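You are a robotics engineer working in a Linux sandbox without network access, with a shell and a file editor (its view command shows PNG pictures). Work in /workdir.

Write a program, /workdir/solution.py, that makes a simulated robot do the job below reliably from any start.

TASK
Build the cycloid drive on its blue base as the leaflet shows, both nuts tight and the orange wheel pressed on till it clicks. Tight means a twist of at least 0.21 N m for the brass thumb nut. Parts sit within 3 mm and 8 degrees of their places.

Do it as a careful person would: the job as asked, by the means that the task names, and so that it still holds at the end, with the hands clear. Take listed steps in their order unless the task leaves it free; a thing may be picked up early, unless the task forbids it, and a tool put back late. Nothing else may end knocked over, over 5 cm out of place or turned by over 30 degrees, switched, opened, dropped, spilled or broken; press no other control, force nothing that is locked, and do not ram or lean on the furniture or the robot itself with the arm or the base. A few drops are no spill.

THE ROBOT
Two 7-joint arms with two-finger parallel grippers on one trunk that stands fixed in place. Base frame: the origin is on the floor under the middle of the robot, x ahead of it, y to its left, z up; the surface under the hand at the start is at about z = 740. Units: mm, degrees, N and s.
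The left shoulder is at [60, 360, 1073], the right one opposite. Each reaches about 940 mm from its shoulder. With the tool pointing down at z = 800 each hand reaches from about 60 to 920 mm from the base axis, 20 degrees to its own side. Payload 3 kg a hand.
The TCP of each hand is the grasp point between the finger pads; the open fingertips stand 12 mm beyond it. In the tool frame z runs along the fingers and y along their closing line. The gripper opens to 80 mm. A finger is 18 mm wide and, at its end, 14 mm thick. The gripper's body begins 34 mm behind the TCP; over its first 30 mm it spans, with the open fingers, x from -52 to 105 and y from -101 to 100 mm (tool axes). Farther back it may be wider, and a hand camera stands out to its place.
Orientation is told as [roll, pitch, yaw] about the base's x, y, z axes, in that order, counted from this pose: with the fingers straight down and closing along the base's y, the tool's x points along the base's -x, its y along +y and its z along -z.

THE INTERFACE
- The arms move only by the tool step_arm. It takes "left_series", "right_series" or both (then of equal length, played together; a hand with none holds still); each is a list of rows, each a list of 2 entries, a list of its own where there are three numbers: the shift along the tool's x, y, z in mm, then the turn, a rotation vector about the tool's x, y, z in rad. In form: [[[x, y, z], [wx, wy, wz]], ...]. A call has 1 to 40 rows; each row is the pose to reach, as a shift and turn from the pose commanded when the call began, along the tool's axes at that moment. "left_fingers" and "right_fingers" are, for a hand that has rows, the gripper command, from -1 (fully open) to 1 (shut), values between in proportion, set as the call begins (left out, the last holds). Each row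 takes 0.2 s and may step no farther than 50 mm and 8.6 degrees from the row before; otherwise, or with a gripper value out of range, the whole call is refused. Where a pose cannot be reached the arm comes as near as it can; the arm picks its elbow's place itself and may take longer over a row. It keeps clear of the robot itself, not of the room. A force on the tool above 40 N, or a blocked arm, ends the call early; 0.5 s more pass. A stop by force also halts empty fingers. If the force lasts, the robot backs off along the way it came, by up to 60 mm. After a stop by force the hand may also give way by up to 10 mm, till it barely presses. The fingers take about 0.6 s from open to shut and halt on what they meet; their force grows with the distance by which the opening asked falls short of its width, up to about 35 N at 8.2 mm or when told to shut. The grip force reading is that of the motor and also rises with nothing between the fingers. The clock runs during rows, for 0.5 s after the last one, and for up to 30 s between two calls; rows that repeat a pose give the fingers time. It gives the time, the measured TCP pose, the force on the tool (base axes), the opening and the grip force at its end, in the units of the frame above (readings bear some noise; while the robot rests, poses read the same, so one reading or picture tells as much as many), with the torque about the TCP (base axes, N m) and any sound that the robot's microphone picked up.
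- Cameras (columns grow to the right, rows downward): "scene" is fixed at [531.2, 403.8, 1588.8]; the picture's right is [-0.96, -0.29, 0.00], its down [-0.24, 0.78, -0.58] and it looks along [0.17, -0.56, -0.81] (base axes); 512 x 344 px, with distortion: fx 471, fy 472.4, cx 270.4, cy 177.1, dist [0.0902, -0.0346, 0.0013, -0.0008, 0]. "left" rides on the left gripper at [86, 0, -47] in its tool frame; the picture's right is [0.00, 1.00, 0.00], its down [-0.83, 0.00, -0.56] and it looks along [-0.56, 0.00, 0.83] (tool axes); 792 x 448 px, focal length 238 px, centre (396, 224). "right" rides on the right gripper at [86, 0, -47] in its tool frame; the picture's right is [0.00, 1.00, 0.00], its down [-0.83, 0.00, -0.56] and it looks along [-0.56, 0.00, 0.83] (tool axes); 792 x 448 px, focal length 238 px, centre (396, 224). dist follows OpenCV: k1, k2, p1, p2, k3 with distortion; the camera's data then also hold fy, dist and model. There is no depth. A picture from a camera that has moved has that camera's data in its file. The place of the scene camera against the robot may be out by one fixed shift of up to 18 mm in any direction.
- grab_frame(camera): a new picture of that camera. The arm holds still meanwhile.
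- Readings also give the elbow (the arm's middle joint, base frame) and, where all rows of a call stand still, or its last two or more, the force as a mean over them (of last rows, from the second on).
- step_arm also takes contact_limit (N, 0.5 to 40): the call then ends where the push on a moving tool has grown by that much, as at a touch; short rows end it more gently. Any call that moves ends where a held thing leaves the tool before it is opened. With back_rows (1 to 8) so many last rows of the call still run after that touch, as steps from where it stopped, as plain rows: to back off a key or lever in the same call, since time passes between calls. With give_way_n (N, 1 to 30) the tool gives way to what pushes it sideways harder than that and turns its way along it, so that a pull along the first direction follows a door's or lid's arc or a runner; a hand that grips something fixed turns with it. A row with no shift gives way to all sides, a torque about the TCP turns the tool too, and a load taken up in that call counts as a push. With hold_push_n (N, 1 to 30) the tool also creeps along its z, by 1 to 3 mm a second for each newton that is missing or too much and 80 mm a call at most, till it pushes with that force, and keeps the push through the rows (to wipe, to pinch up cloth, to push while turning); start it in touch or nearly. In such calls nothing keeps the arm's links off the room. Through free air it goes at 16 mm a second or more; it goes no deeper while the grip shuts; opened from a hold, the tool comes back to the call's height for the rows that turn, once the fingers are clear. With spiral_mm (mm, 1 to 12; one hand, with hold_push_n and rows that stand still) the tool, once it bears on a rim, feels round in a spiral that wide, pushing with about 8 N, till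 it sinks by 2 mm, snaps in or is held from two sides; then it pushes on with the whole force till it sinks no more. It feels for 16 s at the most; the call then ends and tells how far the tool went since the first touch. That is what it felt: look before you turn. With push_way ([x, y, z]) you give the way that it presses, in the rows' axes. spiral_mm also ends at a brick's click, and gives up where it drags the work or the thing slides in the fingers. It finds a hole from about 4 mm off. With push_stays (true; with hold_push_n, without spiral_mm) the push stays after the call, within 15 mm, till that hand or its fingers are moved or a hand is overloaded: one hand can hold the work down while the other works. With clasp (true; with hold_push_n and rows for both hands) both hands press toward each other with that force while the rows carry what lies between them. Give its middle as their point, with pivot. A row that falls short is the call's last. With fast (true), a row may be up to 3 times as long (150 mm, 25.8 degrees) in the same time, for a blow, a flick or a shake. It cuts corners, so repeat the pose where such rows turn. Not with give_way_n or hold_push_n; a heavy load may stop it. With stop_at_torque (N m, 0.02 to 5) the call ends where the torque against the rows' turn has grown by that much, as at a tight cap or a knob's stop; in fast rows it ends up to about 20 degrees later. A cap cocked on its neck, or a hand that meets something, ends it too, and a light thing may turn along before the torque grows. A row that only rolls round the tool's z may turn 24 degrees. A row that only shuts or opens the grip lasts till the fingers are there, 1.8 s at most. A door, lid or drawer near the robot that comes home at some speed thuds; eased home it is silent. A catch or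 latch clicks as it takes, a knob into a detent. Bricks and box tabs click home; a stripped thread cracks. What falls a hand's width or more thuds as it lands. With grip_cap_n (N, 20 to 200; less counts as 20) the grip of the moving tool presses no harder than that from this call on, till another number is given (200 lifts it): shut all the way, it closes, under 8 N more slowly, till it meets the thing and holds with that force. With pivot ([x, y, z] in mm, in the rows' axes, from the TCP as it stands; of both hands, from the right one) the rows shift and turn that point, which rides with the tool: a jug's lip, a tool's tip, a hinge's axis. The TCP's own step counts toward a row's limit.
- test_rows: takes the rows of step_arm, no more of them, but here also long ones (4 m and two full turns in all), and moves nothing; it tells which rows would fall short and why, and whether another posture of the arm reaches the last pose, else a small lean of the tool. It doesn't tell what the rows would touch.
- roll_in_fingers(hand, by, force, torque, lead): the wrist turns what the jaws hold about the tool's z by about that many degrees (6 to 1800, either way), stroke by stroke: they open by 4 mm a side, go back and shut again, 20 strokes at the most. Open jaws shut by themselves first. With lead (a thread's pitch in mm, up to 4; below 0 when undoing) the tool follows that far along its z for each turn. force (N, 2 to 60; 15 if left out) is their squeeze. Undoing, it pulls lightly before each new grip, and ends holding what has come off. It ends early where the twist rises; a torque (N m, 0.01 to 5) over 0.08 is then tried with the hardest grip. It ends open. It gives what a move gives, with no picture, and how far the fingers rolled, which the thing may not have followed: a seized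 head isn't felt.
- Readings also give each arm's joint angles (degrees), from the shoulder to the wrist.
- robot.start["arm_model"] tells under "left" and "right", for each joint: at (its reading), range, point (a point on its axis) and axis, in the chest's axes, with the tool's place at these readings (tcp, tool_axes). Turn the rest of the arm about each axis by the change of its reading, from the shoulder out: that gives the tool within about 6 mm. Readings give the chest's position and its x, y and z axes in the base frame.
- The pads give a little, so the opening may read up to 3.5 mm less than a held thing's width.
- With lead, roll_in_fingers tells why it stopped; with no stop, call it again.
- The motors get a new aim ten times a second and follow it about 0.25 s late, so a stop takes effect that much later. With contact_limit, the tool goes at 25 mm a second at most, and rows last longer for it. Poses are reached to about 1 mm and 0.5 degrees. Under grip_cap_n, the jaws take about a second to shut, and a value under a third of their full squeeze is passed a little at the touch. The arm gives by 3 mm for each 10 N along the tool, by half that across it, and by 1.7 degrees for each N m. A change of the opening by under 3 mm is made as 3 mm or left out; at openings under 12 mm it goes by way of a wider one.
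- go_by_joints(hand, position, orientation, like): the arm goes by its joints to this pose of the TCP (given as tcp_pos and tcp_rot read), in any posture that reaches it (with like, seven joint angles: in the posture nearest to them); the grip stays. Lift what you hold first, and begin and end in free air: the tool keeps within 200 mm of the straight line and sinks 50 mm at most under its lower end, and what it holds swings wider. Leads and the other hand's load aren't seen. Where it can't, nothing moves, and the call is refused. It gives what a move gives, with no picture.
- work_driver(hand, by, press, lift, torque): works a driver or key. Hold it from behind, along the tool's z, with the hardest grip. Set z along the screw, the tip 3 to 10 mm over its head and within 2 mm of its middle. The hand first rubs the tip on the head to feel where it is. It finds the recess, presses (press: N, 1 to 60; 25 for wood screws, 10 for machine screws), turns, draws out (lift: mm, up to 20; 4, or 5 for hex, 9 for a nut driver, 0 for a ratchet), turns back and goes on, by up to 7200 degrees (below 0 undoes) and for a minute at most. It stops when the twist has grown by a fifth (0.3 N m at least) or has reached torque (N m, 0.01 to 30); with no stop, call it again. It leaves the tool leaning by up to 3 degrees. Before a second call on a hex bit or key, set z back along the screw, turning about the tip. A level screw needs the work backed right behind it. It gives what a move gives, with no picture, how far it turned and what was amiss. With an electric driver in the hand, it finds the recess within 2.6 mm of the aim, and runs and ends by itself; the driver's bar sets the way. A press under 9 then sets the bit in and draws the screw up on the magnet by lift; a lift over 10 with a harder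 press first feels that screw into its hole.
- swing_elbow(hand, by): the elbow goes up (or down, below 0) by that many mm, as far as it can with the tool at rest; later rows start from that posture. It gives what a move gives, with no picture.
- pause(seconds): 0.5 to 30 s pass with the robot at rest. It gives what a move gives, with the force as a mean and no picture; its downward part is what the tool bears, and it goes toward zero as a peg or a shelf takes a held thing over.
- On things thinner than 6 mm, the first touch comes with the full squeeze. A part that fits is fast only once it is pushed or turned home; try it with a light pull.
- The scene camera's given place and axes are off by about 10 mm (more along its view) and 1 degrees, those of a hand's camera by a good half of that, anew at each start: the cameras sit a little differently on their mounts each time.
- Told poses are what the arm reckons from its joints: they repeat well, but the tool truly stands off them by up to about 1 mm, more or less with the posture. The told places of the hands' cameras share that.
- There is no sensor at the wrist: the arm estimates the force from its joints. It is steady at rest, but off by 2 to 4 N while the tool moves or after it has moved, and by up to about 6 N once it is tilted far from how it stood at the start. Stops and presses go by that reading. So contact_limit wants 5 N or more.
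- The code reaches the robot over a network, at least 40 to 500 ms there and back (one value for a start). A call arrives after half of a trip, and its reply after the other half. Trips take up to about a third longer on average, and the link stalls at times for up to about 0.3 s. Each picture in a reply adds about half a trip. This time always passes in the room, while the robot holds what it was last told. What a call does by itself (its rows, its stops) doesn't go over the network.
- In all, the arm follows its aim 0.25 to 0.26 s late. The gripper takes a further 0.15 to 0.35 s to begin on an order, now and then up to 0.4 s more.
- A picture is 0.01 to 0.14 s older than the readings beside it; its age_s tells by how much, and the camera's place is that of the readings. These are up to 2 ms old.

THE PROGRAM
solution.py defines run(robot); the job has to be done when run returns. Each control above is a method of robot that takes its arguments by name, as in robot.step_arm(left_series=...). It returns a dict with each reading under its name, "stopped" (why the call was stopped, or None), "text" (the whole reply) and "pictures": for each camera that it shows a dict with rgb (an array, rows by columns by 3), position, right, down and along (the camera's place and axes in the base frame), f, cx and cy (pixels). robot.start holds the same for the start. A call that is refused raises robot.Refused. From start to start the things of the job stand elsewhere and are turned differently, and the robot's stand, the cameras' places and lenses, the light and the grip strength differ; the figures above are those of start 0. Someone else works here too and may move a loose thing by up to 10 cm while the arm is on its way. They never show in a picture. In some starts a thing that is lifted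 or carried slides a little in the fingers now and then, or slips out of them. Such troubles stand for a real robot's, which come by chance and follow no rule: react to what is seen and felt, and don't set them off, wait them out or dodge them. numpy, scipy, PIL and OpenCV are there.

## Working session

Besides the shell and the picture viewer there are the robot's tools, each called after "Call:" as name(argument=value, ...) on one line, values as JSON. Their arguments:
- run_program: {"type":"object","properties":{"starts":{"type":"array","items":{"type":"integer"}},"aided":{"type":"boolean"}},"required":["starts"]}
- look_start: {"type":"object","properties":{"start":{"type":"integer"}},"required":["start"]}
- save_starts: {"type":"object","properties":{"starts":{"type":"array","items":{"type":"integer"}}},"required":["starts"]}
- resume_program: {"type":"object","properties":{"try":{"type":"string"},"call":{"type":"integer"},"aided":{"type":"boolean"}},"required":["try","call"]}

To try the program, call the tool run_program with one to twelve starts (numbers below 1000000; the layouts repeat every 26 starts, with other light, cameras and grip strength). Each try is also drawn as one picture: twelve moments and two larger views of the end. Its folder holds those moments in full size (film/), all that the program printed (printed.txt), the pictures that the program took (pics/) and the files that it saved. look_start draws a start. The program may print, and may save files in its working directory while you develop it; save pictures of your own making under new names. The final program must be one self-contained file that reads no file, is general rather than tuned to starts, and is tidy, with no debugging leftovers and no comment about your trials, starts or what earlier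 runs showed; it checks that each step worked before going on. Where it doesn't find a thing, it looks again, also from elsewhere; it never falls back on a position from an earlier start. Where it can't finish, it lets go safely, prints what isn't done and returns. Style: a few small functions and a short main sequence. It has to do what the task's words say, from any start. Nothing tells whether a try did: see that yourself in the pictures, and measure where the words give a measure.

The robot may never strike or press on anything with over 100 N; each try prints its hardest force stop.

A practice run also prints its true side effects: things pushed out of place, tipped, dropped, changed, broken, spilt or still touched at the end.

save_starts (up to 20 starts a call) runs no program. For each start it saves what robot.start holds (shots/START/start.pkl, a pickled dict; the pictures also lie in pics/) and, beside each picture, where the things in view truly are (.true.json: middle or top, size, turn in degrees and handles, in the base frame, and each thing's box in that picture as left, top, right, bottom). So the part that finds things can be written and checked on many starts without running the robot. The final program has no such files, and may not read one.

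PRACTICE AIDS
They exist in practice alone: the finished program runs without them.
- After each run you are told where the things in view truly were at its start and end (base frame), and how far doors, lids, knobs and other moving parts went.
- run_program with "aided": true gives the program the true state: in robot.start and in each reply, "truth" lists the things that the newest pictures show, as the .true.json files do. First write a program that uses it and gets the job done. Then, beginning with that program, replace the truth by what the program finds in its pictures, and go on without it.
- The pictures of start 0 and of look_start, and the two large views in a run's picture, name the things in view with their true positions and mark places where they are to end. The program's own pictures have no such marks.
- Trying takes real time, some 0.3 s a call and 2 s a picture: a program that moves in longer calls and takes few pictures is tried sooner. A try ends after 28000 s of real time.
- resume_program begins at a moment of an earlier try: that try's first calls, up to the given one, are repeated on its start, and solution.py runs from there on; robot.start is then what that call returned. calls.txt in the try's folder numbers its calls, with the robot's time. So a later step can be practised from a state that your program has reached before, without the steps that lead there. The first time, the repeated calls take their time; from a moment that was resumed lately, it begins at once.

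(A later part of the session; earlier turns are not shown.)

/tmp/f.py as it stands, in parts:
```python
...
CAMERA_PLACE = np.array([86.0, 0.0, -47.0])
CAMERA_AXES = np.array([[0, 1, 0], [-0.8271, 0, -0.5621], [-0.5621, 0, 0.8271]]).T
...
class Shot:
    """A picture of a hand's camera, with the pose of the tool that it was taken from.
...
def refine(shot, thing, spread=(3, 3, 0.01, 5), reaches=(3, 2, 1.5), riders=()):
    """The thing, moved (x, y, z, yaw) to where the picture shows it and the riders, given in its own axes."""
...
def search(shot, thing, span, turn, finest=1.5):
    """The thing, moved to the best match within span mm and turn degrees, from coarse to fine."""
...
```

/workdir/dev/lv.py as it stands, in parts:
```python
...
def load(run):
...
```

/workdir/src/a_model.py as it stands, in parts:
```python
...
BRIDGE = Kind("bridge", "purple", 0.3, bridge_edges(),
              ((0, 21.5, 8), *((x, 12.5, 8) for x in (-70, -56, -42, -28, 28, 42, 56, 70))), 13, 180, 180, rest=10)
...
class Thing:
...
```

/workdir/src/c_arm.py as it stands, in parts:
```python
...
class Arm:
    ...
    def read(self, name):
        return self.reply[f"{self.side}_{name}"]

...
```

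Call:
run_program(starts=[104,105,106,107,108,109,110,111,112,113,114,115])

```text
start 104: the program ran to its end; ended at 786 s after 487 calls; force stops 0; side effects: none; picture: runs/027_start104/film.png
truly, at the start (base frame, mm): ring roller middle [845.0, 115.0, 755.0], turned -90.0 degrees; ring roller middle [845.0, 63.0, 755.0], turned -90.0 degrees; ring roller middle [845.0, 11.0, 755.0], turned -90.0 degrees; ring roller middle [793.0, 115.0, 755.0], turned -90.0 degrees; ring roller middle [793.0, 63.0, 755.0], turned -90.0 degrees; ring roller middle [793.0, 11.0, 755.0], turned -90.0 degrees; bridge spacer middle [735.0, 115.0, 759.0], turned -90.0 degrees; bridge spacer middle [735.0, 63.0, 759.0], turned -90.0 degrees; eccentric cam middle [735.0, 11.0, 755.0], turned -90.0 degrees; cam bearing middle [635.0, 110.0, 754.0], turned 180.0 degrees; lobed disc middle [841.0, -285.0, 755.0], turned -63.0 degrees; output hub middle [734.0, -258.0, 771.0], turned 2.0 degrees; bearing bridge middle [640.0, -125.0, 760.0], turned -90.0 degrees; top bearing middle [600.0, -241.0, 751.0], turned 93.0 degrees; brass thumb nut middle [630.0, 50.0, 753.0], turned 180.0 degrees; brass thumb nut middle [670.0, 0.0, 753.0], turned 180.0 degrees
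truly, at the end (base frame, mm): ring roller middle [744.0, -121.0, 805.0], turned 13.0 degrees; ring roller middle [765.0, -162.0, 805.0], turned -171.0 degrees; ring roller middle [811.0, -163.0, 805.0], turned -169.0 degrees; ring roller middle [769.0, -82.0, 805.0], turned -93.0 degrees; ring roller middle [836.0, -125.0, 805.0], turned -141.0 degrees; bridge spacer middle [787.0, -193.0, 809.0], turned -66.0 degrees; bridge spacer middle [794.0, -53.0, 809.0], turned 3.0 degrees; lobed disc middle [791.0, -122.0, 805.0], turned -92.0 degrees; output hub middle [791.0, -123.0, 823.0], turned 52.0 degrees; bearing bridge middle [790.0, -123.0, 825.0], turned -93.0 degrees; top bearing middle [791.0, -123.0, 829.0], turned 94.0 degrees; brass thumb nut middle [787.0, -193.0, 837.0], turned -86.0 degrees; brass thumb nut middle [794.0, -53.0, 837.0], turned -97.0 degrees; output wheel middle [791.0, -123.0, 844.0], turned 1.0 degrees; yellow wiping cloth middle [637.0, -527.0, 758.0], its own corners [[713.0, -475.0, 745.0], [578.0, -469.0, 745.0], [574.0, -582.0, 745.0], [696.0, -586.0, 745.0]], 30% lying open; blue t-shirt middle [722.0, 329.0, 756.0], its own corners (two of the hem, then the upper outer ends) [[564.0, 425.0, 763.0], [870.0, 465.0, 765.0], [878.0, 293.0, 768.0], [564.0, 282.0, 781.0]], the middle of its top edge [717.0, 197.0, 766.0], 45% lying open
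The nut bore a twist of 0.45 N m.
The nut bore a twist of 0.38 N m.
The drive is built.

start 105: the program ran to its end; ended at 990 s after 555 calls; force stops 0; side effects: none; picture: runs/027_start105/film.png
truly, at the start (base frame, mm): ring roller middle [845.0, 165.0, 755.0], turned -90.0 degrees; ring roller middle [845.0, 113.0, 755.0], turned -90.0 degrees; ring roller middle [845.0, 61.0, 755.0], turned -90.0 degrees; ring roller middle [793.0, 165.0, 755.0], turned -90.0 degrees; ring roller middle [793.0, 113.0, 755.0], turned -90.0 degrees; ring roller middle [793.0, 61.0, 755.0], turned -90.0 degrees; bridge spacer middle [735.0, 165.0, 759.0], turned -90.0 degrees; bridge spacer middle [735.0, 113.0, 759.0], turned -90.0 degrees; eccentric cam middle [735.0, 61.0, 755.0], turned -90.0 degrees; cam bearing middle [635.0, 160.0, 754.0], turned 180.0 degrees; lobed disc middle [841.0, -237.0, 755.0], turned -30.0 degrees; output hub middle [717.0, -275.0, 771.0], turned -90.0 degrees; bearing bridge middle [640.0, -75.0, 760.0], turned -90.0 degrees; top bearing middle [694.0, -187.0, 751.0], turned 109.0 degrees; brass thumb nut middle [630.0, 100.0, 753.0], turned 180.0 degrees; brass thumb nut middle [670.0, 50.0, 753.0], turned 180.0 degrees
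truly, at the end (base frame, mm): ring roller middle [745.0, -74.0, 805.0], turned -82.0 degrees; ring roller middle [767.0, -114.0, 805.0], turned -99.0 degrees; ring roller middle [813.0, -114.0, 805.0], turned -33.0 degrees; ring roller middle [768.0, -34.0, 805.0], turned -87.0 degrees; ring roller middle [814.0, -35.0, 805.0], turned -25.0 degrees; ring roller middle [836.0, -75.0, 805.0], turned 47.0 degrees; bridge spacer middle [790.0, -145.0, 809.0], turned -111.0 degrees; bridge spacer middle [792.0, -5.0, 809.0], turned -22.0 degrees; lobed disc middle [796.0, -73.0, 805.0], turned 124.0 degrees; output hub middle [791.0, -75.0, 823.0], turned -91.0 degrees; bearing bridge middle [791.0, -75.0, 825.0], turned -91.0 degrees; top bearing middle [791.0, -75.0, 829.0], turned 132.0 degrees; brass thumb nut middle [790.0, -145.0, 837.0], turned -86.0 degrees; brass thumb nut middle [791.0, -5.0, 837.0], turned -157.0 degrees; output wheel middle [791.0, -75.0, 844.0], turned -29.0 degrees; yellow wiping cloth middle [638.0, -477.0, 758.0], its own corners [[713.0, -424.0, 745.0], [578.0, -419.0, 745.0], [574.0, -532.0, 745.0], [696.0, -535.0, 745.0]], 30% lying open
The nut bore a twist of 0.52 N m.
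The nut bore a twist of 0.50 N m.
The drive is built.

start 106: the program ran to its end; ended at 924 s after 489 calls; force stops 0; side effects: none; picture: runs/027_start106/film.png
truly, at the start (base frame, mm): ring roller middle [845.0, 65.0, 755.0], turned -90.0 degrees; ring roller middle [845.0, 13.0, 755.0], turned -90.0 degrees; ring roller middle [845.0, -39.0, 755.0], turned -90.0 degrees; ring roller middle [793.0, 65.0, 755.0], turned -90.0 degrees; ring roller middle [793.0, 13.0, 755.0], turned -90.0 degrees; ring roller middle [793.0, -39.0, 755.0], turned -90.0 degrees; bridge spacer middle [735.0, 65.0, 759.0], turned -90.0 degrees; bridge spacer middle [735.0, 13.0, 759.0], turned -90.0 degrees; eccentric cam middle [735.0, -39.0, 755.0], turned -90.0 degrees; cam bearing middle [635.0, 60.0, 754.0], turned 180.0 degrees; lobed disc middle [830.0, -338.0, 755.0], turned -167.0 degrees; output hub middle [717.0, -375.0, 771.0], turned -90.0 degrees; bearing bridge middle [640.0, -175.0, 760.0], turned -90.0 degrees; top bearing middle [664.0, -289.0, 751.0], turned -155.0 degrees; brass thumb nut middle [630.0, 0.0, 753.0], turned 180.0 degrees; brass thumb nut middle [670.0, -50.0, 753.0], turned 180.0 degrees
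truly, at the end (base frame, mm): ring roller middle [744.0, -174.0, 805.0], turned -58.0 degrees; ring roller middle [767.0, -214.0, 805.0], turned -29.0 degrees; ring roller middle [768.0, -135.0, 805.0], turned -172.0 degrees; bridge spacer middle [789.0, -244.0, 809.0], turned -88.0 degrees; bridge spacer middle [792.0, -104.0, 809.0], turned -48.0 degrees; lobed disc middle [791.0, -175.0, 805.0], turned -89.0 degrees; output hub middle [791.0, -175.0, 823.0], turned -91.0 degrees; bearing bridge middle [791.0, -174.0, 825.0], turned -91.0 degrees; top bearing middle [791.0, -175.0, 829.0], turned 141.0 degrees; brass thumb nut middle [789.0, -245.0, 837.0], turned -77.0 degrees; brass thumb nut middle [791.0, -105.0, 837.0], turned -97.0 degrees; output wheel middle [791.0, -175.0, 844.0], turned 57.0 degrees; yellow wiping cloth middle [637.0, -577.0, 758.0], its own corners [[712.0, -525.0, 745.0], [578.0, -519.0, 745.0], [574.0, -632.0, 745.0], [696.0, -636.0, 745.0]], 30% lying open; blue t-shirt middle [722.0, 279.0, 756.0], its own corners (two of the hem, then the upper outer ends) [[564.0, 375.0, 763.0], [870.0, 415.0, 765.0], [878.0, 243.0, 768.0], [564.0, 232.0, 781.0]], the middle of its top edge [717.0, 147.0, 766.0], 45% lying open; shirt basket middle [720.0, 280.0, 765.0], turned -90.0 degrees; green wiping cloth middle [780.0, -574.0, 760.0], its own corners [[831.0, -496.0, 745.0], [712.0, -497.0, 745.0], [710.0, -648.0, 750.0], [845.0, -634.0, 745.0]], 32% lying open
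The nut bore a twist of 0.28 N m.
The nut bore a twist of 0.38 N m.
The drive is built.

start 107: the program ran to its end; ended at 770 s after 498 calls; force stops 1, the hardest at 40 N; side effects: none; picture: runs/027_start107/film.png
truly, at the start (base frame, mm): ring roller middle [845.0, 65.0, 755.0], turned -90.0 degrees; ring roller middle [845.0, 13.0, 755.0], turned -90.0 degrees; ring roller middle [845.0, -39.0, 755.0], turned -90.0 degrees; ring roller middle [793.0, 65.0, 755.0], turned -90.0 degrees; ring roller middle [793.0, 13.0, 755.0], turned -90.0 degrees; ring roller middle [793.0, -39.0, 755.0], turned -90.0 degrees; bridge spacer middle [735.0, 65.0, 759.0], turned -90.0 degrees; bridge spacer middle [735.0, 13.0, 759.0], turned -90.0 degrees; eccentric cam middle [735.0, -39.0, 755.0], turned -90.0 degrees; cam bearing middle [635.0, 60.0, 754.0], turned 180.0 degrees; lobed disc middle [818.0, -376.0, 755.0], turned -75.0 degrees; output hub middle [717.0, -375.0, 771.0], turned -90.0 degrees; bearing bridge middle [640.0, -175.0, 760.0], turned -90.0 degrees; top bearing middle [761.0, -300.0, 751.0], turned 173.0 degrees; brass thumb nut middle [630.0, 0.0, 753.0], turned 180.0 degrees; brass thumb nut middle [670.0, -50.0, 753.0], turned 180.0 degrees
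truly, at the end (base frame, mm): ring roller middle [743.0, -170.0, 805.0], turned -66.0 degrees; ring roller middle [765.0, -210.0, 805.0], turned -33.0 degrees; ring roller middle [767.0, -130.0, 805.0], turned 116.0 degrees; ring roller middle [810.0, -212.0, 805.0], turned -34.0 degrees; ring roller middle [814.0, -132.0, 805.0], turned 1.0 degrees; ring roller middle [835.0, -173.0, 805.0], turned -133.0 degrees; bridge spacer middle [786.0, -241.0, 809.0], turned -90.0 degrees; bridge spacer middle [792.0, -101.0, 809.0], turned -48.0 degrees; lobed disc middle [789.0, -171.0, 805.0], turned -90.0 degrees; output hub middle [790.0, -171.0, 823.0], turned -14.0 degrees; bearing bridge middle [790.0, -172.0, 825.0], turned -92.0 degrees; top bearing middle [790.0, -171.0, 829.0], turned 147.0 degrees; brass thumb nut middle [786.0, -241.0, 837.0], turned -83.0 degrees; brass thumb nut middle [792.0, -101.0, 837.0], turned -108.0 degrees; output wheel middle [790.0, -171.0, 844.0], turned -56.0 degrees; yellow wiping cloth middle [637.0, -577.0, 758.0], its own corners [[712.0, -525.0, 745.0], [578.0, -519.0, 745.0], [574.0, -632.0, 745.0], [696.0, -636.0, 745.0]], 30% lying open
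The nut bore a twist of 0.45 N m.
The nut bore a twist of 0.41 N m.
The drive is built.

start 108: the program ran to its end; ended at 893 s after 471 calls; force stops 0; side effects: none; picture: runs/027_start108/film.png
truly, at the start (base frame, mm): ring roller middle [845.0, 65.0, 755.0], turned -90.0 degrees; ring roller middle [845.0, 13.0, 755.0], turned -90.0 degrees; ring roller middle [845.0, -39.0, 755.0], turned -90.0 degrees; ring roller middle [793.0, 65.0, 755.0], turned -90.0 degrees; ring roller middle [793.0, 13.0, 755.0], turned -90.0 degrees; ring roller middle [793.0, -39.0, 755.0], turned -90.0 degrees; bridge spacer middle [735.0, 65.0, 759.0], turned -90.0 degrees; bridge spacer middle [735.0, 13.0, 759.0], turned -90.0 degrees; eccentric cam middle [735.0, -39.0, 755.0], turned -90.0 degrees; cam bearing middle [635.0, 60.0, 754.0], turned 180.0 degrees; lobed disc middle [835.0, -323.0, 755.0], turned 11.0 degrees; output hub middle [805.0, -424.0, 771.0], turned -23.0 degrees; bearing bridge middle [640.0, -175.0, 760.0], turned -90.0 degrees; top bearing middle [717.0, -290.0, 751.0], turned -98.0 degrees; brass thumb nut middle [630.0, 0.0, 753.0], turned 180.0 degrees; brass thumb nut middle [670.0, -50.0, 753.0], turned 180.0 degrees
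truly, at the end (base frame, mm): ring roller middle [745.0, -175.0, 805.0], turned -65.0 degrees; ring roller middle [768.0, -214.0, 805.0], turned -39.0 degrees; ring roller middle [813.0, -215.0, 805.0], turned 179.0 degrees; ring roller middle [768.0, -135.0, 805.0], turned 62.0 degrees; ring roller middle [814.0, -135.0, 805.0], turned 5.0 degrees; ring roller middle [836.0, -175.0, 805.0], turned -131.0 degrees; bridge spacer middle [790.0, -245.0, 809.0], turned -148.0 degrees; bridge spacer middle [792.0, -105.0, 809.0], turned -98.0 degrees; lobed disc middle [794.0, -177.0, 805.0], turned -19.0 degrees; output hub middle [791.0, -175.0, 823.0], turned -19.0 degrees; bearing bridge middle [791.0, -175.0, 825.0], turned -91.0 degrees; top bearing middle [791.0, -175.0, 829.0], turned -107.0 degrees; brass thumb nut middle [790.0, -245.0, 837.0], turned -86.0 degrees; brass thumb nut middle [792.0, -105.0, 837.0], turned -103.0 degrees; output wheel middle [791.0, -175.0, 844.0], turned -160.0 degrees; yellow wiping cloth middle [638.0, -577.0, 758.0], its own corners [[713.0, -524.0, 745.0], [578.0, -519.0, 745.0], [574.0, -632.0, 745.0], [696.0, -635.0, 745.0]], 30% lying open
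The nut bore a twist of 0.48 N m.
The nut bore a twist of 0.49 N m.
The drive is built.

start 109: the program ran to its end; ended at 866 s after 473 calls; force stops 0; side effects: none; picture: runs/027_start109/film.png
truly, at the start (base frame, mm): ring roller middle [845.0, 65.0, 755.0], turned -90.0 degrees; ring roller middle [845.0, 13.0, 755.0], turned -90.0 degrees; ring roller middle [845.0, -39.0, 755.0], turned -90.0 degrees; ring roller middle [793.0, 65.0, 755.0], turned -90.0 degrees; ring roller middle [793.0, 13.0, 755.0], turned -90.0 degrees; ring roller middle [793.0, -39.0, 755.0], turned -90.0 degrees; bridge spacer middle [735.0, 65.0, 759.0], turned -90.0 degrees; bridge spacer middle [735.0, 13.0, 759.0], turned -90.0 degrees; eccentric cam middle [735.0, -39.0, 755.0], turned -90.0 degrees; cam bearing middle [635.0, 60.0, 754.0], turned 180.0 degrees; lobed disc middle [818.0, -376.0, 755.0], turned -75.0 degrees; output hub middle [717.0, -375.0, 771.0], turned -90.0 degrees; bearing bridge middle [640.0, -175.0, 760.0], turned -90.0 degrees; top bearing middle [625.0, -315.0, 751.0], turned 123.0 degrees; brass thumb nut middle [630.0, 0.0, 753.0], turned 180.0 degrees; brass thumb nut middle [670.0, -50.0, 753.0], turned 180.0 degrees
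truly, at the end (base frame, mm): ring roller middle [745.0, -176.0, 805.0], turned -62.0 degrees; ring roller middle [768.0, -215.0, 805.0], turned -65.0 degrees; ring roller middle [814.0, -215.0, 805.0], turned -176.0 degrees; ring roller middle [768.0, -136.0, 805.0], turned -170.0 degrees; bridge spacer middle [791.0, -245.0, 809.0], turned -86.0 degrees; bridge spacer middle [791.0, -105.0, 809.0], turned -45.0 degrees; lobed disc middle [793.0, -174.0, 805.0], turned -91.0 degrees; output hub middle [791.0, -175.0, 823.0], turned -20.0 degrees; bearing bridge middle [791.0, -176.0, 825.0], turned -89.0 degrees; top bearing middle [791.0, -175.0, 829.0], turned 123.0 degrees; brass thumb nut middle [790.0, -105.0, 837.0], turned -102.0 degrees; output wheel middle [791.0, -175.0, 844.0], turned -173.0 degrees; yellow wiping cloth middle [637.0, -577.0, 758.0], its own corners [[712.0, -525.0, 745.0], [578.0, -519.0, 745.0], [574.0, -632.0, 745.0], [696.0, -636.0, 745.0]], 30% lying open; blue t-shirt middle [722.0, 279.0, 756.0], its own corners (two of the hem, then the upper outer ends) [[564.0, 375.0, 763.0], [870.0, 415.0, 765.0], [878.0, 243.0, 768.0], [564.0, 232.0, 781.0]], the middle of its top edge [717.0, 147.0, 766.0], 45% lying open; shirt basket middle [720.0, 280.0, 765.0], turned -90.0 degrees; green wiping cloth middle [780.0, -574.0, 760.0], its own corners [[831.0, -496.0, 745.0], [712.0, -497.0, 745.0], [710.0, -648.0, 750.0], [845.0, -634.0, 745.0]], 32% lying open
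The nut bore a twist of 0.41 N m.
The nut bore a twist of 0.46 N m.
The drive is built.

start 110: the program ran to its end; ended at 784 s after 476 calls; force stops 0; side effects: none; picture: runs/027_start110/film.png
truly, at the start (base frame, mm): ring roller middle [845.0, 65.0, 755.0], turned -90.0 degrees; ring roller middle [845.0, 13.0, 755.0], turned -90.0 degrees; ring roller middle [845.0, -39.0, 755.0], turned -90.0 degrees; ring roller middle [793.0, 65.0, 755.0], turned -90.0 degrees; ring roller middle [793.0, 13.0, 755.0], turned -90.0 degrees; ring roller middle [793.0, -39.0, 755.0], turned -90.0 degrees; bridge spacer middle [735.0, 65.0, 759.0], turned -90.0 degrees; bridge spacer middle [735.0, 13.0, 759.0], turned -90.0 degrees; eccentric cam middle [735.0, -39.0, 755.0], turned -90.0 degrees; cam bearing middle [635.0, 60.0, 754.0], turned 180.0 degrees; lobed disc middle [743.0, -318.0, 755.0], turned 91.0 degrees; output hub middle [708.0, -424.0, 771.0], turned 90.0 degrees; bearing bridge middle [640.0, -175.0, 760.0], turned -90.0 degrees; top bearing middle [646.0, -334.0, 751.0], turned 97.0 degrees; brass thumb nut middle [630.0, 0.0, 753.0], turned 180.0 degrees; brass thumb nut middle [670.0, -50.0, 753.0], turned 180.0 degrees
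truly, at the end (base frame, mm): ring roller middle [751.0, -155.0, 805.0], turned -75.0 degrees; ring roller middle [766.0, -198.0, 805.0], turned -67.0 degrees; ring roller middle [781.0, -120.0, 805.0], turned 65.0 degrees; ring roller middle [826.0, -128.0, 805.0], turned -23.0 degrees; ring roller middle [841.0, -171.0, 805.0], turned -139.0 degrees; bridge spacer middle [783.0, -232.0, 809.0], turned -97.0 degrees; bridge spacer middle [809.0, -94.0, 809.0], turned -18.0 degrees; lobed disc middle [802.0, -163.0, 805.0], turned 117.0 degrees; output hub middle [797.0, -164.0, 823.0], turned 46.0 degrees; bearing bridge middle [797.0, -163.0, 825.0], turned -100.0 degrees; top bearing middle [797.0, -164.0, 829.0], turned 65.0 degrees; brass thumb nut middle [784.0, -232.0, 837.0], turned -86.0 degrees; brass thumb nut middle [809.0, -95.0, 837.0], turned -108.0 degrees; output wheel middle [797.0, -164.0, 844.0], turned -90.0 degrees; yellow wiping cloth middle [637.0, -577.0, 758.0], its own corners [[712.0, -525.0, 745.0], [578.0, -519.0, 745.0], [574.0, -632.0, 745.0], [696.0, -636.0, 745.0]], 30% lying open; blue t-shirt middle [722.0, 279.0, 756.0], its own corners (two of the hem, then the upper outer ends) [[564.0, 375.0, 763.0], [870.0, 415.0, 765.0], [878.0, 243.0, 768.0], [564.0, 232.0, 781.0]], the middle of its top edge [717.0, 147.0, 766.0], 45% lying open
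The nut bore a twist of 0.35 N m.
The nut bore a twist of 0.44 N m.
The drive is built.

start 111: the program ran to its end; ended at 1075 s after 567 calls; force stops 0; side effects: none; picture: runs/027_start111/film.png
truly, at the start (base frame, mm): ring roller middle [845.0, 165.0, 755.0], turned -90.0 degrees; ring roller middle [845.0, 113.0, 755.0], turned -90.0 degrees; ring roller middle [845.0, 61.0, 755.0], turned -90.0 degrees; ring roller middle [793.0, 165.0, 755.0], turned -90.0 degrees; ring roller middle [793.0, 113.0, 755.0], turned -90.0 degrees; ring roller middle [793.0, 61.0, 755.0], turned -90.0 degrees; bridge spacer middle [735.0, 165.0, 759.0], turned -90.0 degrees; bridge spacer middle [735.0, 113.0, 759.0], turned -90.0 degrees; eccentric cam middle [735.0, 61.0, 755.0], turned -90.0 degrees; cam bearing middle [635.0, 160.0, 754.0], turned 180.0 degrees; lobed disc middle [818.0, -276.0, 755.0], turned -75.0 degrees; output hub middle [717.0, -275.0, 771.0], turned -90.0 degrees; bearing bridge middle [640.0, -75.0, 760.0], turned -90.0 degrees; top bearing middle [729.0, -192.0, 751.0], turned 75.0 degrees; brass thumb nut middle [630.0, 100.0, 753.0], turned 180.0 degrees; brass thumb nut middle [670.0, 50.0, 753.0], turned 180.0 degrees
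truly, at the end (base frame, mm): ring roller middle [748.0, -74.0, 805.0], turned -82.0 degrees; ring roller middle [770.0, -114.0, 805.0], turned -103.0 degrees; ring roller middle [815.0, -116.0, 805.0], turned -38.0 degrees; ring roller middle [773.0, -35.0, 805.0], turned -86.0 degrees; ring roller middle [818.0, -37.0, 805.0], turned -10.0 degrees; ring roller middle [840.0, -77.0, 805.0], turned 50.0 degrees; bridge spacer middle [792.0, -145.0, 809.0], turned -127.0 degrees; bridge spacer middle [797.0, -6.0, 809.0], turned -97.0 degrees; lobed disc middle [795.0, -76.0, 805.0], turned -90.0 degrees; output hub middle [795.0, -75.0, 823.0], turned -89.0 degrees; bearing bridge middle [795.0, -76.0, 825.0], turned -92.0 degrees; top bearing middle [795.0, -75.0, 829.0], turned 60.0 degrees; brass thumb nut middle [792.0, -145.0, 837.0], turned -81.0 degrees; brass thumb nut middle [797.0, -5.0, 837.0], turned -157.0 degrees; output wheel middle [795.0, -75.0, 844.0], turned 128.0 degrees; yellow wiping cloth middle [637.0, -477.0, 758.0], its own corners [[713.0, -425.0, 745.0], [578.0, -419.0, 745.0], [574.0, -532.0, 745.0], [696.0, -536.0, 745.0]], 30% lying open
The nut bore a twist of 0.39 N m.
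The nut bore a twist of 0.32 N m.
The drive is built.

start 112: the program ran to its end; ended at 642 s after 409 calls; force stops 0; side effects: none; picture: runs/027_start112/film.png
truly, at the start (base frame, mm): ring roller middle [845.0, -35.0, 755.0], turned -90.0 degrees; ring roller middle [845.0, -87.0, 755.0], turned -90.0 degrees; ring roller middle [845.0, -139.0, 755.0], turned -90.0 degrees; ring roller middle [793.0, -35.0, 755.0], turned -90.0 degrees; ring roller middle [793.0, -87.0, 755.0], turned -90.0 degrees; ring roller middle [793.0, -139.0, 755.0], turned -90.0 degrees; bridge spacer middle [735.0, -35.0, 759.0], turned -90.0 degrees; bridge spacer middle [735.0, -87.0, 759.0], turned -90.0 degrees; eccentric cam middle [735.0, -139.0, 755.0], turned -90.0 degrees; cam bearing middle [635.0, -40.0, 754.0], turned 180.0 degrees; lobed disc middle [850.0, -462.0, 755.0], turned 130.0 degrees; output hub middle [717.0, -475.0, 771.0], turned -90.0 degrees; bearing bridge middle [640.0, -275.0, 760.0], turned -90.0 degrees; top bearing middle [717.0, -397.0, 751.0], turned -117.0 degrees; brass thumb nut middle [630.0, -100.0, 753.0], turned 180.0 degrees; brass thumb nut middle [670.0, -150.0, 753.0], turned 180.0 degrees
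truly, at the end (base frame, mm): ring roller middle [743.0, -277.0, 805.0], turned -114.0 degrees; ring roller middle [766.0, -317.0, 805.0], turned -29.0 degrees; ring roller middle [767.0, -237.0, 805.0], turned -114.0 degrees; ring roller middle [812.0, -317.0, 805.0], turned -70.0 degrees; ring roller middle [812.0, -238.0, 805.0], turned -39.0 degrees; ring roller middle [835.0, -278.0, 805.0], turned -101.0 degrees; bridge spacer middle [789.0, -347.0, 809.0], turned -90.0 degrees; bridge spacer middle [790.0, -207.0, 809.0], turned -22.0 degrees; eccentric cam middle [793.0, -277.0, 805.0], turned -89.0 degrees; cam bearing middle [793.0, -278.0, 804.0], turned -122.0 degrees; lobed disc middle [795.0, -279.0, 805.0], turned 52.0 degrees; output hub middle [790.0, -277.0, 823.0], turned -93.0 degrees; bearing bridge middle [790.0, -278.0, 825.0], turned -90.0 degrees; top bearing middle [790.0, -278.0, 829.0], turned -120.0 degrees; brass thumb nut middle [796.0, -532.0, 760.0], turned -176.0 degrees; brass thumb nut middle [788.0, -347.0, 837.0], turned -79.0 degrees
Trying again: the nut left the fingers.
Trying again: the nut is not on its post.
The nut bore a twist of 0.49 N m.
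Trying again: the nut left the fingers.
Stopped: no nut is to be found where a hand can take it. Not done: wheel, nut.

start 113: the program ran to its end; ended at 787 s after 479 calls; force stops 0; side effects: none; picture: runs/027_start113/film.png
truly, at the start (base frame, mm): ring roller middle [845.0, 65.0, 755.0], turned -90.0 degrees; ring roller middle [845.0, 13.0, 755.0], turned -90.0 degrees; ring roller middle [845.0, -39.0, 755.0], turned -90.0 degrees; ring roller middle [793.0, 65.0, 755.0], turned -90.0 degrees; ring roller middle [793.0, 13.0, 755.0], turned -90.0 degrees; ring roller middle [793.0, -39.0, 755.0], turned -90.0 degrees; bridge spacer middle [735.0, 65.0, 759.0], turned -90.0 degrees; bridge spacer middle [735.0, 13.0, 759.0], turned -90.0 degrees; eccentric cam middle [735.0, -39.0, 755.0], turned -90.0 degrees; cam bearing middle [635.0, 60.0, 754.0], turned 180.0 degrees; lobed disc middle [834.0, -342.0, 755.0], turned -25.0 degrees; output hub middle [715.0, -422.0, 771.0], turned -164.0 degrees; bearing bridge middle [640.0, -175.0, 760.0], turned -90.0 degrees; top bearing middle [639.0, -324.0, 751.0], turned 121.0 degrees; brass thumb nut middle [630.0, 0.0, 753.0], turned 180.0 degrees; brass thumb nut middle [670.0, -50.0, 753.0], turned 180.0 degrees
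truly, at the end (base frame, mm): ring roller middle [745.0, -176.0, 805.0], turned 117.0 degrees; ring roller middle [768.0, -215.0, 805.0], turned 140.0 degrees; ring roller middle [768.0, -136.0, 805.0], turned 118.0 degrees; ring roller middle [814.0, -215.0, 805.0], turned 177.0 degrees; ring roller middle [814.0, -136.0, 805.0], turned 6.0 degrees; ring roller middle [837.0, -176.0, 805.0], turned -135.0 degrees; bridge spacer middle [790.0, -246.0, 809.0], turned -147.0 degrees; bridge spacer middle [791.0, -106.0, 809.0], turned -99.0 degrees; lobed disc middle [793.0, -179.0, 805.0], turned -15.0 degrees; output hub middle [791.0, -176.0, 823.0], turned 130.0 degrees; bearing bridge middle [791.0, -176.0, 825.0], turned -90.0 degrees; top bearing middle [791.0, -176.0, 829.0], turned -179.0 degrees; brass thumb nut middle [790.0, -246.0, 837.0], turned -87.0 degrees; brass thumb nut middle [791.0, -106.0, 837.0], turned -105.0 degrees; output wheel middle [791.0, -176.0, 844.0], turned -90.0 degrees; yellow wiping cloth middle [637.0, -577.0, 758.0], its own corners [[712.0, -525.0, 745.0], [578.0, -519.0, 745.0], [574.0, -632.0, 745.0], [696.0, -636.0, 745.0]], 30% lying open
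The nut bore a twist of 0.51 N m.
The nut bore a twist of 0.47 N m.
The drive is built.

start 114: the program ran to its end; ended at 976 s after 506 calls; force stops 0; side effects: none; picture: runs/027_start114/film.png
truly, at the start (base frame, mm): ring roller middle [845.0, 115.0, 755.0], turned -90.0 degrees; ring roller middle [845.0, 63.0, 755.0], turned -90.0 degrees; ring roller middle [845.0, 11.0, 755.0], turned -90.0 degrees; ring roller middle [793.0, 115.0, 755.0], turned -90.0 degrees; ring roller middle [793.0, 63.0, 755.0], turned -90.0 degrees; ring roller middle [793.0, 11.0, 755.0], turned -90.0 degrees; bridge spacer middle [735.0, 115.0, 759.0], turned -90.0 degrees; bridge spacer middle [735.0, 63.0, 759.0], turned -90.0 degrees; eccentric cam middle [735.0, 11.0, 755.0], turned -90.0 degrees; cam bearing middle [635.0, 110.0, 754.0], turned 180.0 degrees; lobed disc middle [818.0, -326.0, 755.0], turned -75.0 degrees; output hub middle [717.0, -325.0, 771.0], turned -90.0 degrees; bearing bridge middle [640.0, -125.0, 760.0], turned -90.0 degrees; top bearing middle [698.0, -229.0, 751.0], turned -39.0 degrees; brass thumb nut middle [630.0, 50.0, 753.0], turned 180.0 degrees; brass thumb nut middle [670.0, 0.0, 753.0], turned 180.0 degrees
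truly, at the end (base frame, mm): ring roller middle [746.0, -120.0, 805.0], turned 19.0 degrees; ring roller middle [767.0, -161.0, 805.0], turned -180.0 degrees; ring roller middle [812.0, -162.0, 805.0], turned -174.0 degrees; ring roller middle [770.0, -81.0, 805.0], turned -87.0 degrees; ring roller middle [816.0, -83.0, 805.0], turned 97.0 degrees; ring roller middle [837.0, -124.0, 805.0], turned -142.0 degrees; bridge spacer middle [788.0, -191.0, 809.0], turned -69.0 degrees; bridge spacer middle [794.0, -53.0, 809.0], turned -52.0 degrees; lobed disc middle [792.0, -123.0, 805.0], turned -90.0 degrees; output hub middle [792.0, -122.0, 823.0], turned -18.0 degrees; bearing bridge middle [792.0, -122.0, 825.0], turned -92.0 degrees; top bearing middle [792.0, -122.0, 829.0], turned -41.0 degrees; brass thumb nut middle [788.0, -192.0, 837.0], turned -78.0 degrees; brass thumb nut middle [794.0, -52.0, 837.0], turned -77.0 degrees; output wheel middle [792.0, -122.0, 844.0], turned -90.0 degrees; yellow wiping cloth middle [637.0, -527.0, 758.0], its own corners [[713.0, -475.0, 745.0], [578.0, -469.0, 745.0], [574.0, -582.0, 745.0], [696.0, -586.0, 745.0]], 30% lying open
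The nut bore a twist of 0.31 N m.
Trying again: the nut left the fingers.
The nut bore a twist of 0.30 N m.
The drive is built.

start 115: the program ran to its end; ended at 745 s after 485 calls; force stops 0; side effects: none; picture: runs/027_start115/film.png
truly, at the start (base frame, mm): ring roller middle [845.0, 65.0, 755.0], turned -90.0 degrees; ring roller middle [845.0, 13.0, 755.0], turned -90.0 degrees; ring roller middle [845.0, -39.0, 755.0], turned -90.0 degrees; ring roller middle [793.0, 65.0, 755.0], turned -90.0 degrees; ring roller middle [793.0, 13.0, 755.0], turned -90.0 degrees; ring roller middle [793.0, -39.0, 755.0], turned -90.0 degrees; bridge spacer middle [735.0, 65.0, 759.0], turned -90.0 degrees; bridge spacer middle [735.0, 13.0, 759.0], turned -90.0 degrees; eccentric cam middle [735.0, -39.0, 755.0], turned -90.0 degrees; cam bearing middle [635.0, 60.0, 754.0], turned 180.0 degrees; lobed disc middle [818.0, -376.0, 755.0], turned -75.0 degrees; output hub middle [717.0, -375.0, 771.0], turned -90.0 degrees; bearing bridge middle [640.0, -175.0, 760.0], turned -90.0 degrees; top bearing middle [643.0, -331.0, 751.0], turned 64.0 degrees; brass thumb nut middle [630.0, 0.0, 753.0], turned 180.0 degrees; brass thumb nut middle [670.0, -50.0, 753.0], turned 180.0 degrees
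truly, at the end (base frame, mm): ring roller middle [744.0, -176.0, 805.0], turned -62.0 degrees; ring roller middle [767.0, -216.0, 805.0], turned -38.0 degrees; ring roller middle [812.0, -216.0, 805.0], turned 180.0 degrees; ring roller middle [767.0, -136.0, 805.0], turned 66.0 degrees; ring roller middle [813.0, -136.0, 805.0], turned 5.0 degrees; ring roller middle [836.0, -176.0, 805.0], turned -132.0 degrees; bridge spacer middle [790.0, -246.0, 809.0], turned -153.0 degrees; bridge spacer middle [791.0, -106.0, 809.0], turned -99.0 degrees; lobed disc middle [791.0, -176.0, 805.0], turned -88.0 degrees; output hub middle [790.0, -176.0, 823.0], turned -86.0 degrees; bearing bridge middle [790.0, -176.0, 825.0], turned -90.0 degrees; top bearing middle [791.0, -176.0, 829.0], turned 124.0 degrees; brass thumb nut middle [790.0, -246.0, 837.0], turned -76.0 degrees; brass thumb nut middle [790.0, -106.0, 837.0], turned -101.0 degrees; output wheel middle [790.0, -176.0, 844.0], turned 51.0 degrees; yellow wiping cloth middle [638.0, -577.0, 758.0], its own corners [[713.0, -524.0, 745.0], [578.0, -519.0, 745.0], [574.0, -632.0, 745.0], [696.0, -635.0, 745.0]], 30% lying open
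The nut bore a twist of 0.37 N m.
The nut bore a twist of 0.29 N m.
The drive is built.
```

View /workdir/runs/027_start112/film.png

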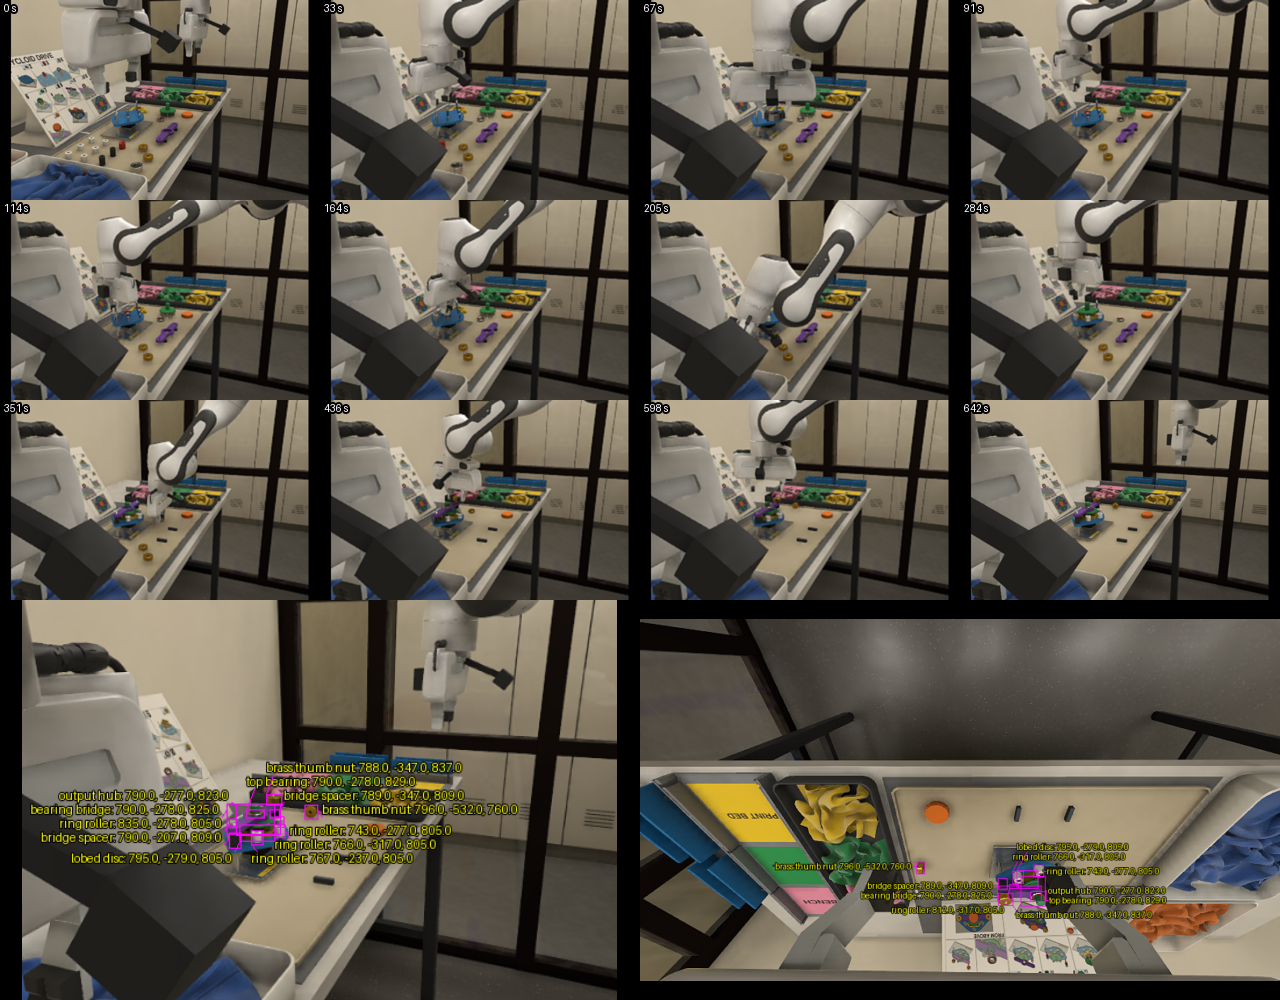

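```bash
cd /workdir; cp solution.py final_027.py; cp -r src src_027; ls runs/027_start112; python - <<'EOF'
import glob,json,numpy as np
for s,n in ((112,46),(114,16)):
    F=sorted(glob.glob(f'/workdir/runs/027_start{s}/pics/*.json'),key=lambda f:int(f.split('/')[-1].split('_')[0]))
    print(s,[(f.split('/')[-1].split('_')[0],*np.round(json.load(open(f))['position']).astype(int).tolist()) for f in F[-n:]])
EOF
awk '/grab/{printf "%s@%s ",$1,$2}' runs/027_start112/calls.txt | tr ' ' '\n' | tail -46 | tr '\n' ' '
```

```text
calls.txt
film
film.png
pics
printed.txt
solution.py
112 [('210', 719, -326, 949), ('213', 666, -138, 880), ('219', 775, -291, 950), ('225', 775, -290, 950), ('228', 719, -121, 881), ('235', 775, -431, 949), ('247', 775, -431, 947), ('250', 597, -352, 879), ('257', 746, -351, 950), ('262', 748, -350, 949), ('265', 630, -404, 869), ('272', 704, -276, 950), ('277', 704, -276, 950), ('280', 544, -102, 871), ('288', 595, -436, 950), ('290', 596, -115, 950), ('293', 563, -128, 871), ('300', 803, -431, 949), ('312', 595, -436, 949), ('315', 596, -116, 949), ('318', 584, -151, 870), ('324', 805, -431, 950), ('402', 705, -363, 949), ('405', 709, -507, 870), ('413', 595, -436, 950), ('415', 594, -116, 950), ('417', 540, -276, 950), ('419', 767, -507, 950), ('421', 724, -51, 950), ('423', 881, -441, 950), ('425', 851, -140, 950), ('427', 687, -278, 949), ('429', 754, -184, 950), ('432', 755, -373, 949), ('434', 883, -313, 950), ('436', 595, -436, 948), ('438', 594, -116, 949), ('440', 540, -276, 949), ('442', 766, -506, 949), ('444', 723, -51, 950), ('446', 881, -441, 950), ('448', 851, -140, 950), ('450', 688, -278, 949), ('453', 754, -184, 950), ('455', 754, -373, 949), ('457', 884, -313, 950)]
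114 [('342', 749, -199, 949), ('346', 613, -229, 869), ('352', 705, -125, 949), ('357', 706, -125, 949), ('360', 546, 50, 871), ('367', 806, -281, 948), ('444', 712, -227, 950), ('447', 592, -36, 870), ('455', 596, -284, 950), ('457', 595, 35, 948), ('460', 578, 15, 871), ('467', 807, -141, 950), ('543', 720, -102, 949), ('546', 545, -344, 870), ('552', 706, -121, 949), ('560', 705, -122, 936)]
177@271.2 180@274.7 186@283.8 191@292.9 194@296.3 200@306.5 211@322.3 214@325.8 220@335.4 225@342.9 228@346.3 234@354.9 239@361.8 242@365.2 249@375.5 251@378.4 254@382.1 260@391.8 272@411.3 274@414.2 277@417.5 283@426.7 356@561.3 359@564.6 366@574.3 368@577.2 370@579.4 372@581.9 374@584.9 376@588.9 378@591.8 380@595.7 382@598.0 384@601.0 386@603.5 388@608.5 390@611.3 392@613.6 394@616.0 396@619.1 398@623.0 400@625.9 402@629.6 404@632.0 406@635.0 408@637.5 
```

```bash
cd /workdir; python - <<'EOF'
import glob,json,numpy as np,cv2
from PIL import Image
def P(s,i): return np.array(Image.open(glob.glob(f'runs/027_start{s}/pics/{i}_*.png')[0]).convert('RGB'))
ims=[]
for i,(cx,cy) in ((280,(396,245)),(293,(396,245)),(300,(396,165)),(318,(396,245)),(324,(396,165)),(405,(396,245))):
    ims.append(cv2.resize(P(112,i)[cy-70:cy+70,cx-70:cx+70],(210,210),interpolation=cv2.INTER_CUBIC))
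F=sorted(glob.glob('runs/027_start110/pics/*.json'),key=lambda f:int(f.split('/')[-1].split('_')[0]))[-13:]
for f in F:
    j=json.load(open(f)); r=np.array(j['right']); d=np.array(j['down']); a=np.array(j['along']); x=-0.8271*d-0.5621*a; z=-0.5621*d+0.8271*a
    print(f.split('/')[-1],(np.array(j['position'])-86*x+47*z).round(1))
Image.fromarray(np.hstack(ims)).save('pics/a.png')
EOF
```

```text
314_right.json [ 791.  -174.4  902.8]
317_right.json [ 647.1 -334.   821.2]
323_right.json [ 790.5 -175.3  901.5]
328_right.json [ 791.9 -174.8  901.8]
332_right.json [631.6   0.  821.8]
338_right.json [ 790.3 -244.6  903.1]
416_right.json [ 791.7 -245.8  902.2]
419_right.json [671.5 -49.4 822. ]
425_right.json [ 793.  -107.3  902.6]
510_right.json [ 791.3 -107.9  902.2]
513_right.json [ 631.  -394.5  821.6]
519_right.json [ 796.5 -163.   902. ]
527_right.json [ 796.7 -163.4  885.2]
```

View /workdir/pics/a.png

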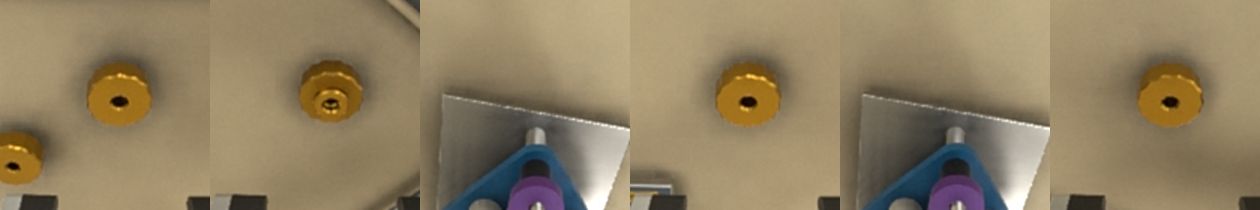

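```bash
cd /workdir; python - <<'EOF'
exec(open('dev/lv.py').read())
import json
def S(s,i,opening):
    f=glob.glob(f'runs/027_start{s}/pics/{i}_*.json')[0]; j=json.load(open(f)); j['rgb']=np.array(Image.open(f[:-4]+'png').convert('RGB'))
    R=np.array([j['right'],j['down'],j['along']]).T@CAMERA_AXES.T; u,_,vt=np.linalg.svd(R); R=u@vt
    return Shot(j,np.array(j['position'])-R@CAMERA_PLACE,R,opening,np.zeros(7))
for i in (328,338,416,425,510,519):
    v=S(110,i,36); c=[refine(v,search(v,Thing(BRIDGE,np.array([792.,-172,821.5]),90),25,14))]
    print(i,c[0].pos,round(c[0].yaw,1),round(c[0].score,2))
EOF
sed -n '/^4[5-9][0-9] \|^50[0-9] /p' runs/027_start110/calls.txt | awk '{printf "%s:%.1f ", $1, $2-p; p=$2}' | cut -c1-900
```

```text
328 [ 790.66 -172.24  821.5 ] 90.0 0.43
338 [ 791.85 -174.9   821.5 ] 89.3 0.46
416 [ 790.52 -178.8   821.5 ] 89.7 0.49
425 [ 790.68 -171.52  821.5 ] 88.5 0.31
510 [ 796.58 -158.6   821.5 ] 79.6 0.53
519 [ 796.89 -161.36  821.5 ] 79.5 0.48
450:742.5 451:1.7 452:1.3 453:1.3 454:3.1 455:1.5 456:0.9 457:1.5 458:0.1 459:3.5 460:2.2 461:0.2 462:1.6 463:1.7 464:1.8 465:1.7 466:2.8 467:0.2 468:2.0 469:1.7 470:1.5 471:1.9 472:2.3 473:1.4 474:0.2 475:1.1 476:2.1 
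```

```bash
cd /workdir; cat dev/x3.py; for s in 56 67 71 70; do grep -n "MOUNT nut" runs/024_start$s/log.txt | head -1; awk '/MOUNT nut/{print prev; exit} /^[0-9]/{prev=$1" "$2" "$3" "$4}' runs/024_start$s/log.txt; done
```

```text
def build(bench):
    bench.prepare(); arm = bench.right
    note('LOOSE', *[t for t in bench.loose if t.kind is WHEEL])
    for x, y in ((-153, -80), (-120, -70), (-10, -285)):
        p = bench.tray.at(x, y)
        if min(gap(c, p) - c[3] for c in bench.columns()) < 20: continue
        arm.travel(p, 0, opening=0); arm.move(p + 30 * UP, rest=2); arm.move(p + 8 * UP, step=2, contact_limit=6)
        z = arm.press(5, rows=4); note('TOUCH', x, y, z - 12 - p[2], arm.read('ft_force')); arm.rise()
    move = fetch(bench, Thing(WHEEL, np.array([0, 0, 42.]))); arm.look()
    put_back(bench, move)
400:# MOUNT nut [  0.  -70.   33.5]
273 shot 55 seated
477:# MOUNT nut [  0.  -70.   33.5]
339 shot 60 seated
358:# MOUNT nut [  0.  -70.   33.5]
238 shot 50 seated
439:# MOUNT nut [  0.  -70.   33.5]
307 shot 58 seated
```

```bash
cd /workdir && ls && cmp solution.py final_027.py && echo same && wc -l src/*.py solution.py && ls runs | tail -20
```

```text
build.sh
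dev
final_027.py
pics
runs
shots
solution.py
src
src_024
src_027
start0
same
   178 src/a_model.py
   257 src/b_vision.py
   239 src/c_arm.py
   506 src/d_job.py
  1163 solution.py
  2343 total
025_start88
025_start89
026_start79
026_start80
026_start82
026_start85
026_start88
026_start90
027_start104
027_start105
027_start106
027_start107
027_start108
027_start109
027_start110
027_start111
027_start112
027_start113
027_start114
027_start115
```

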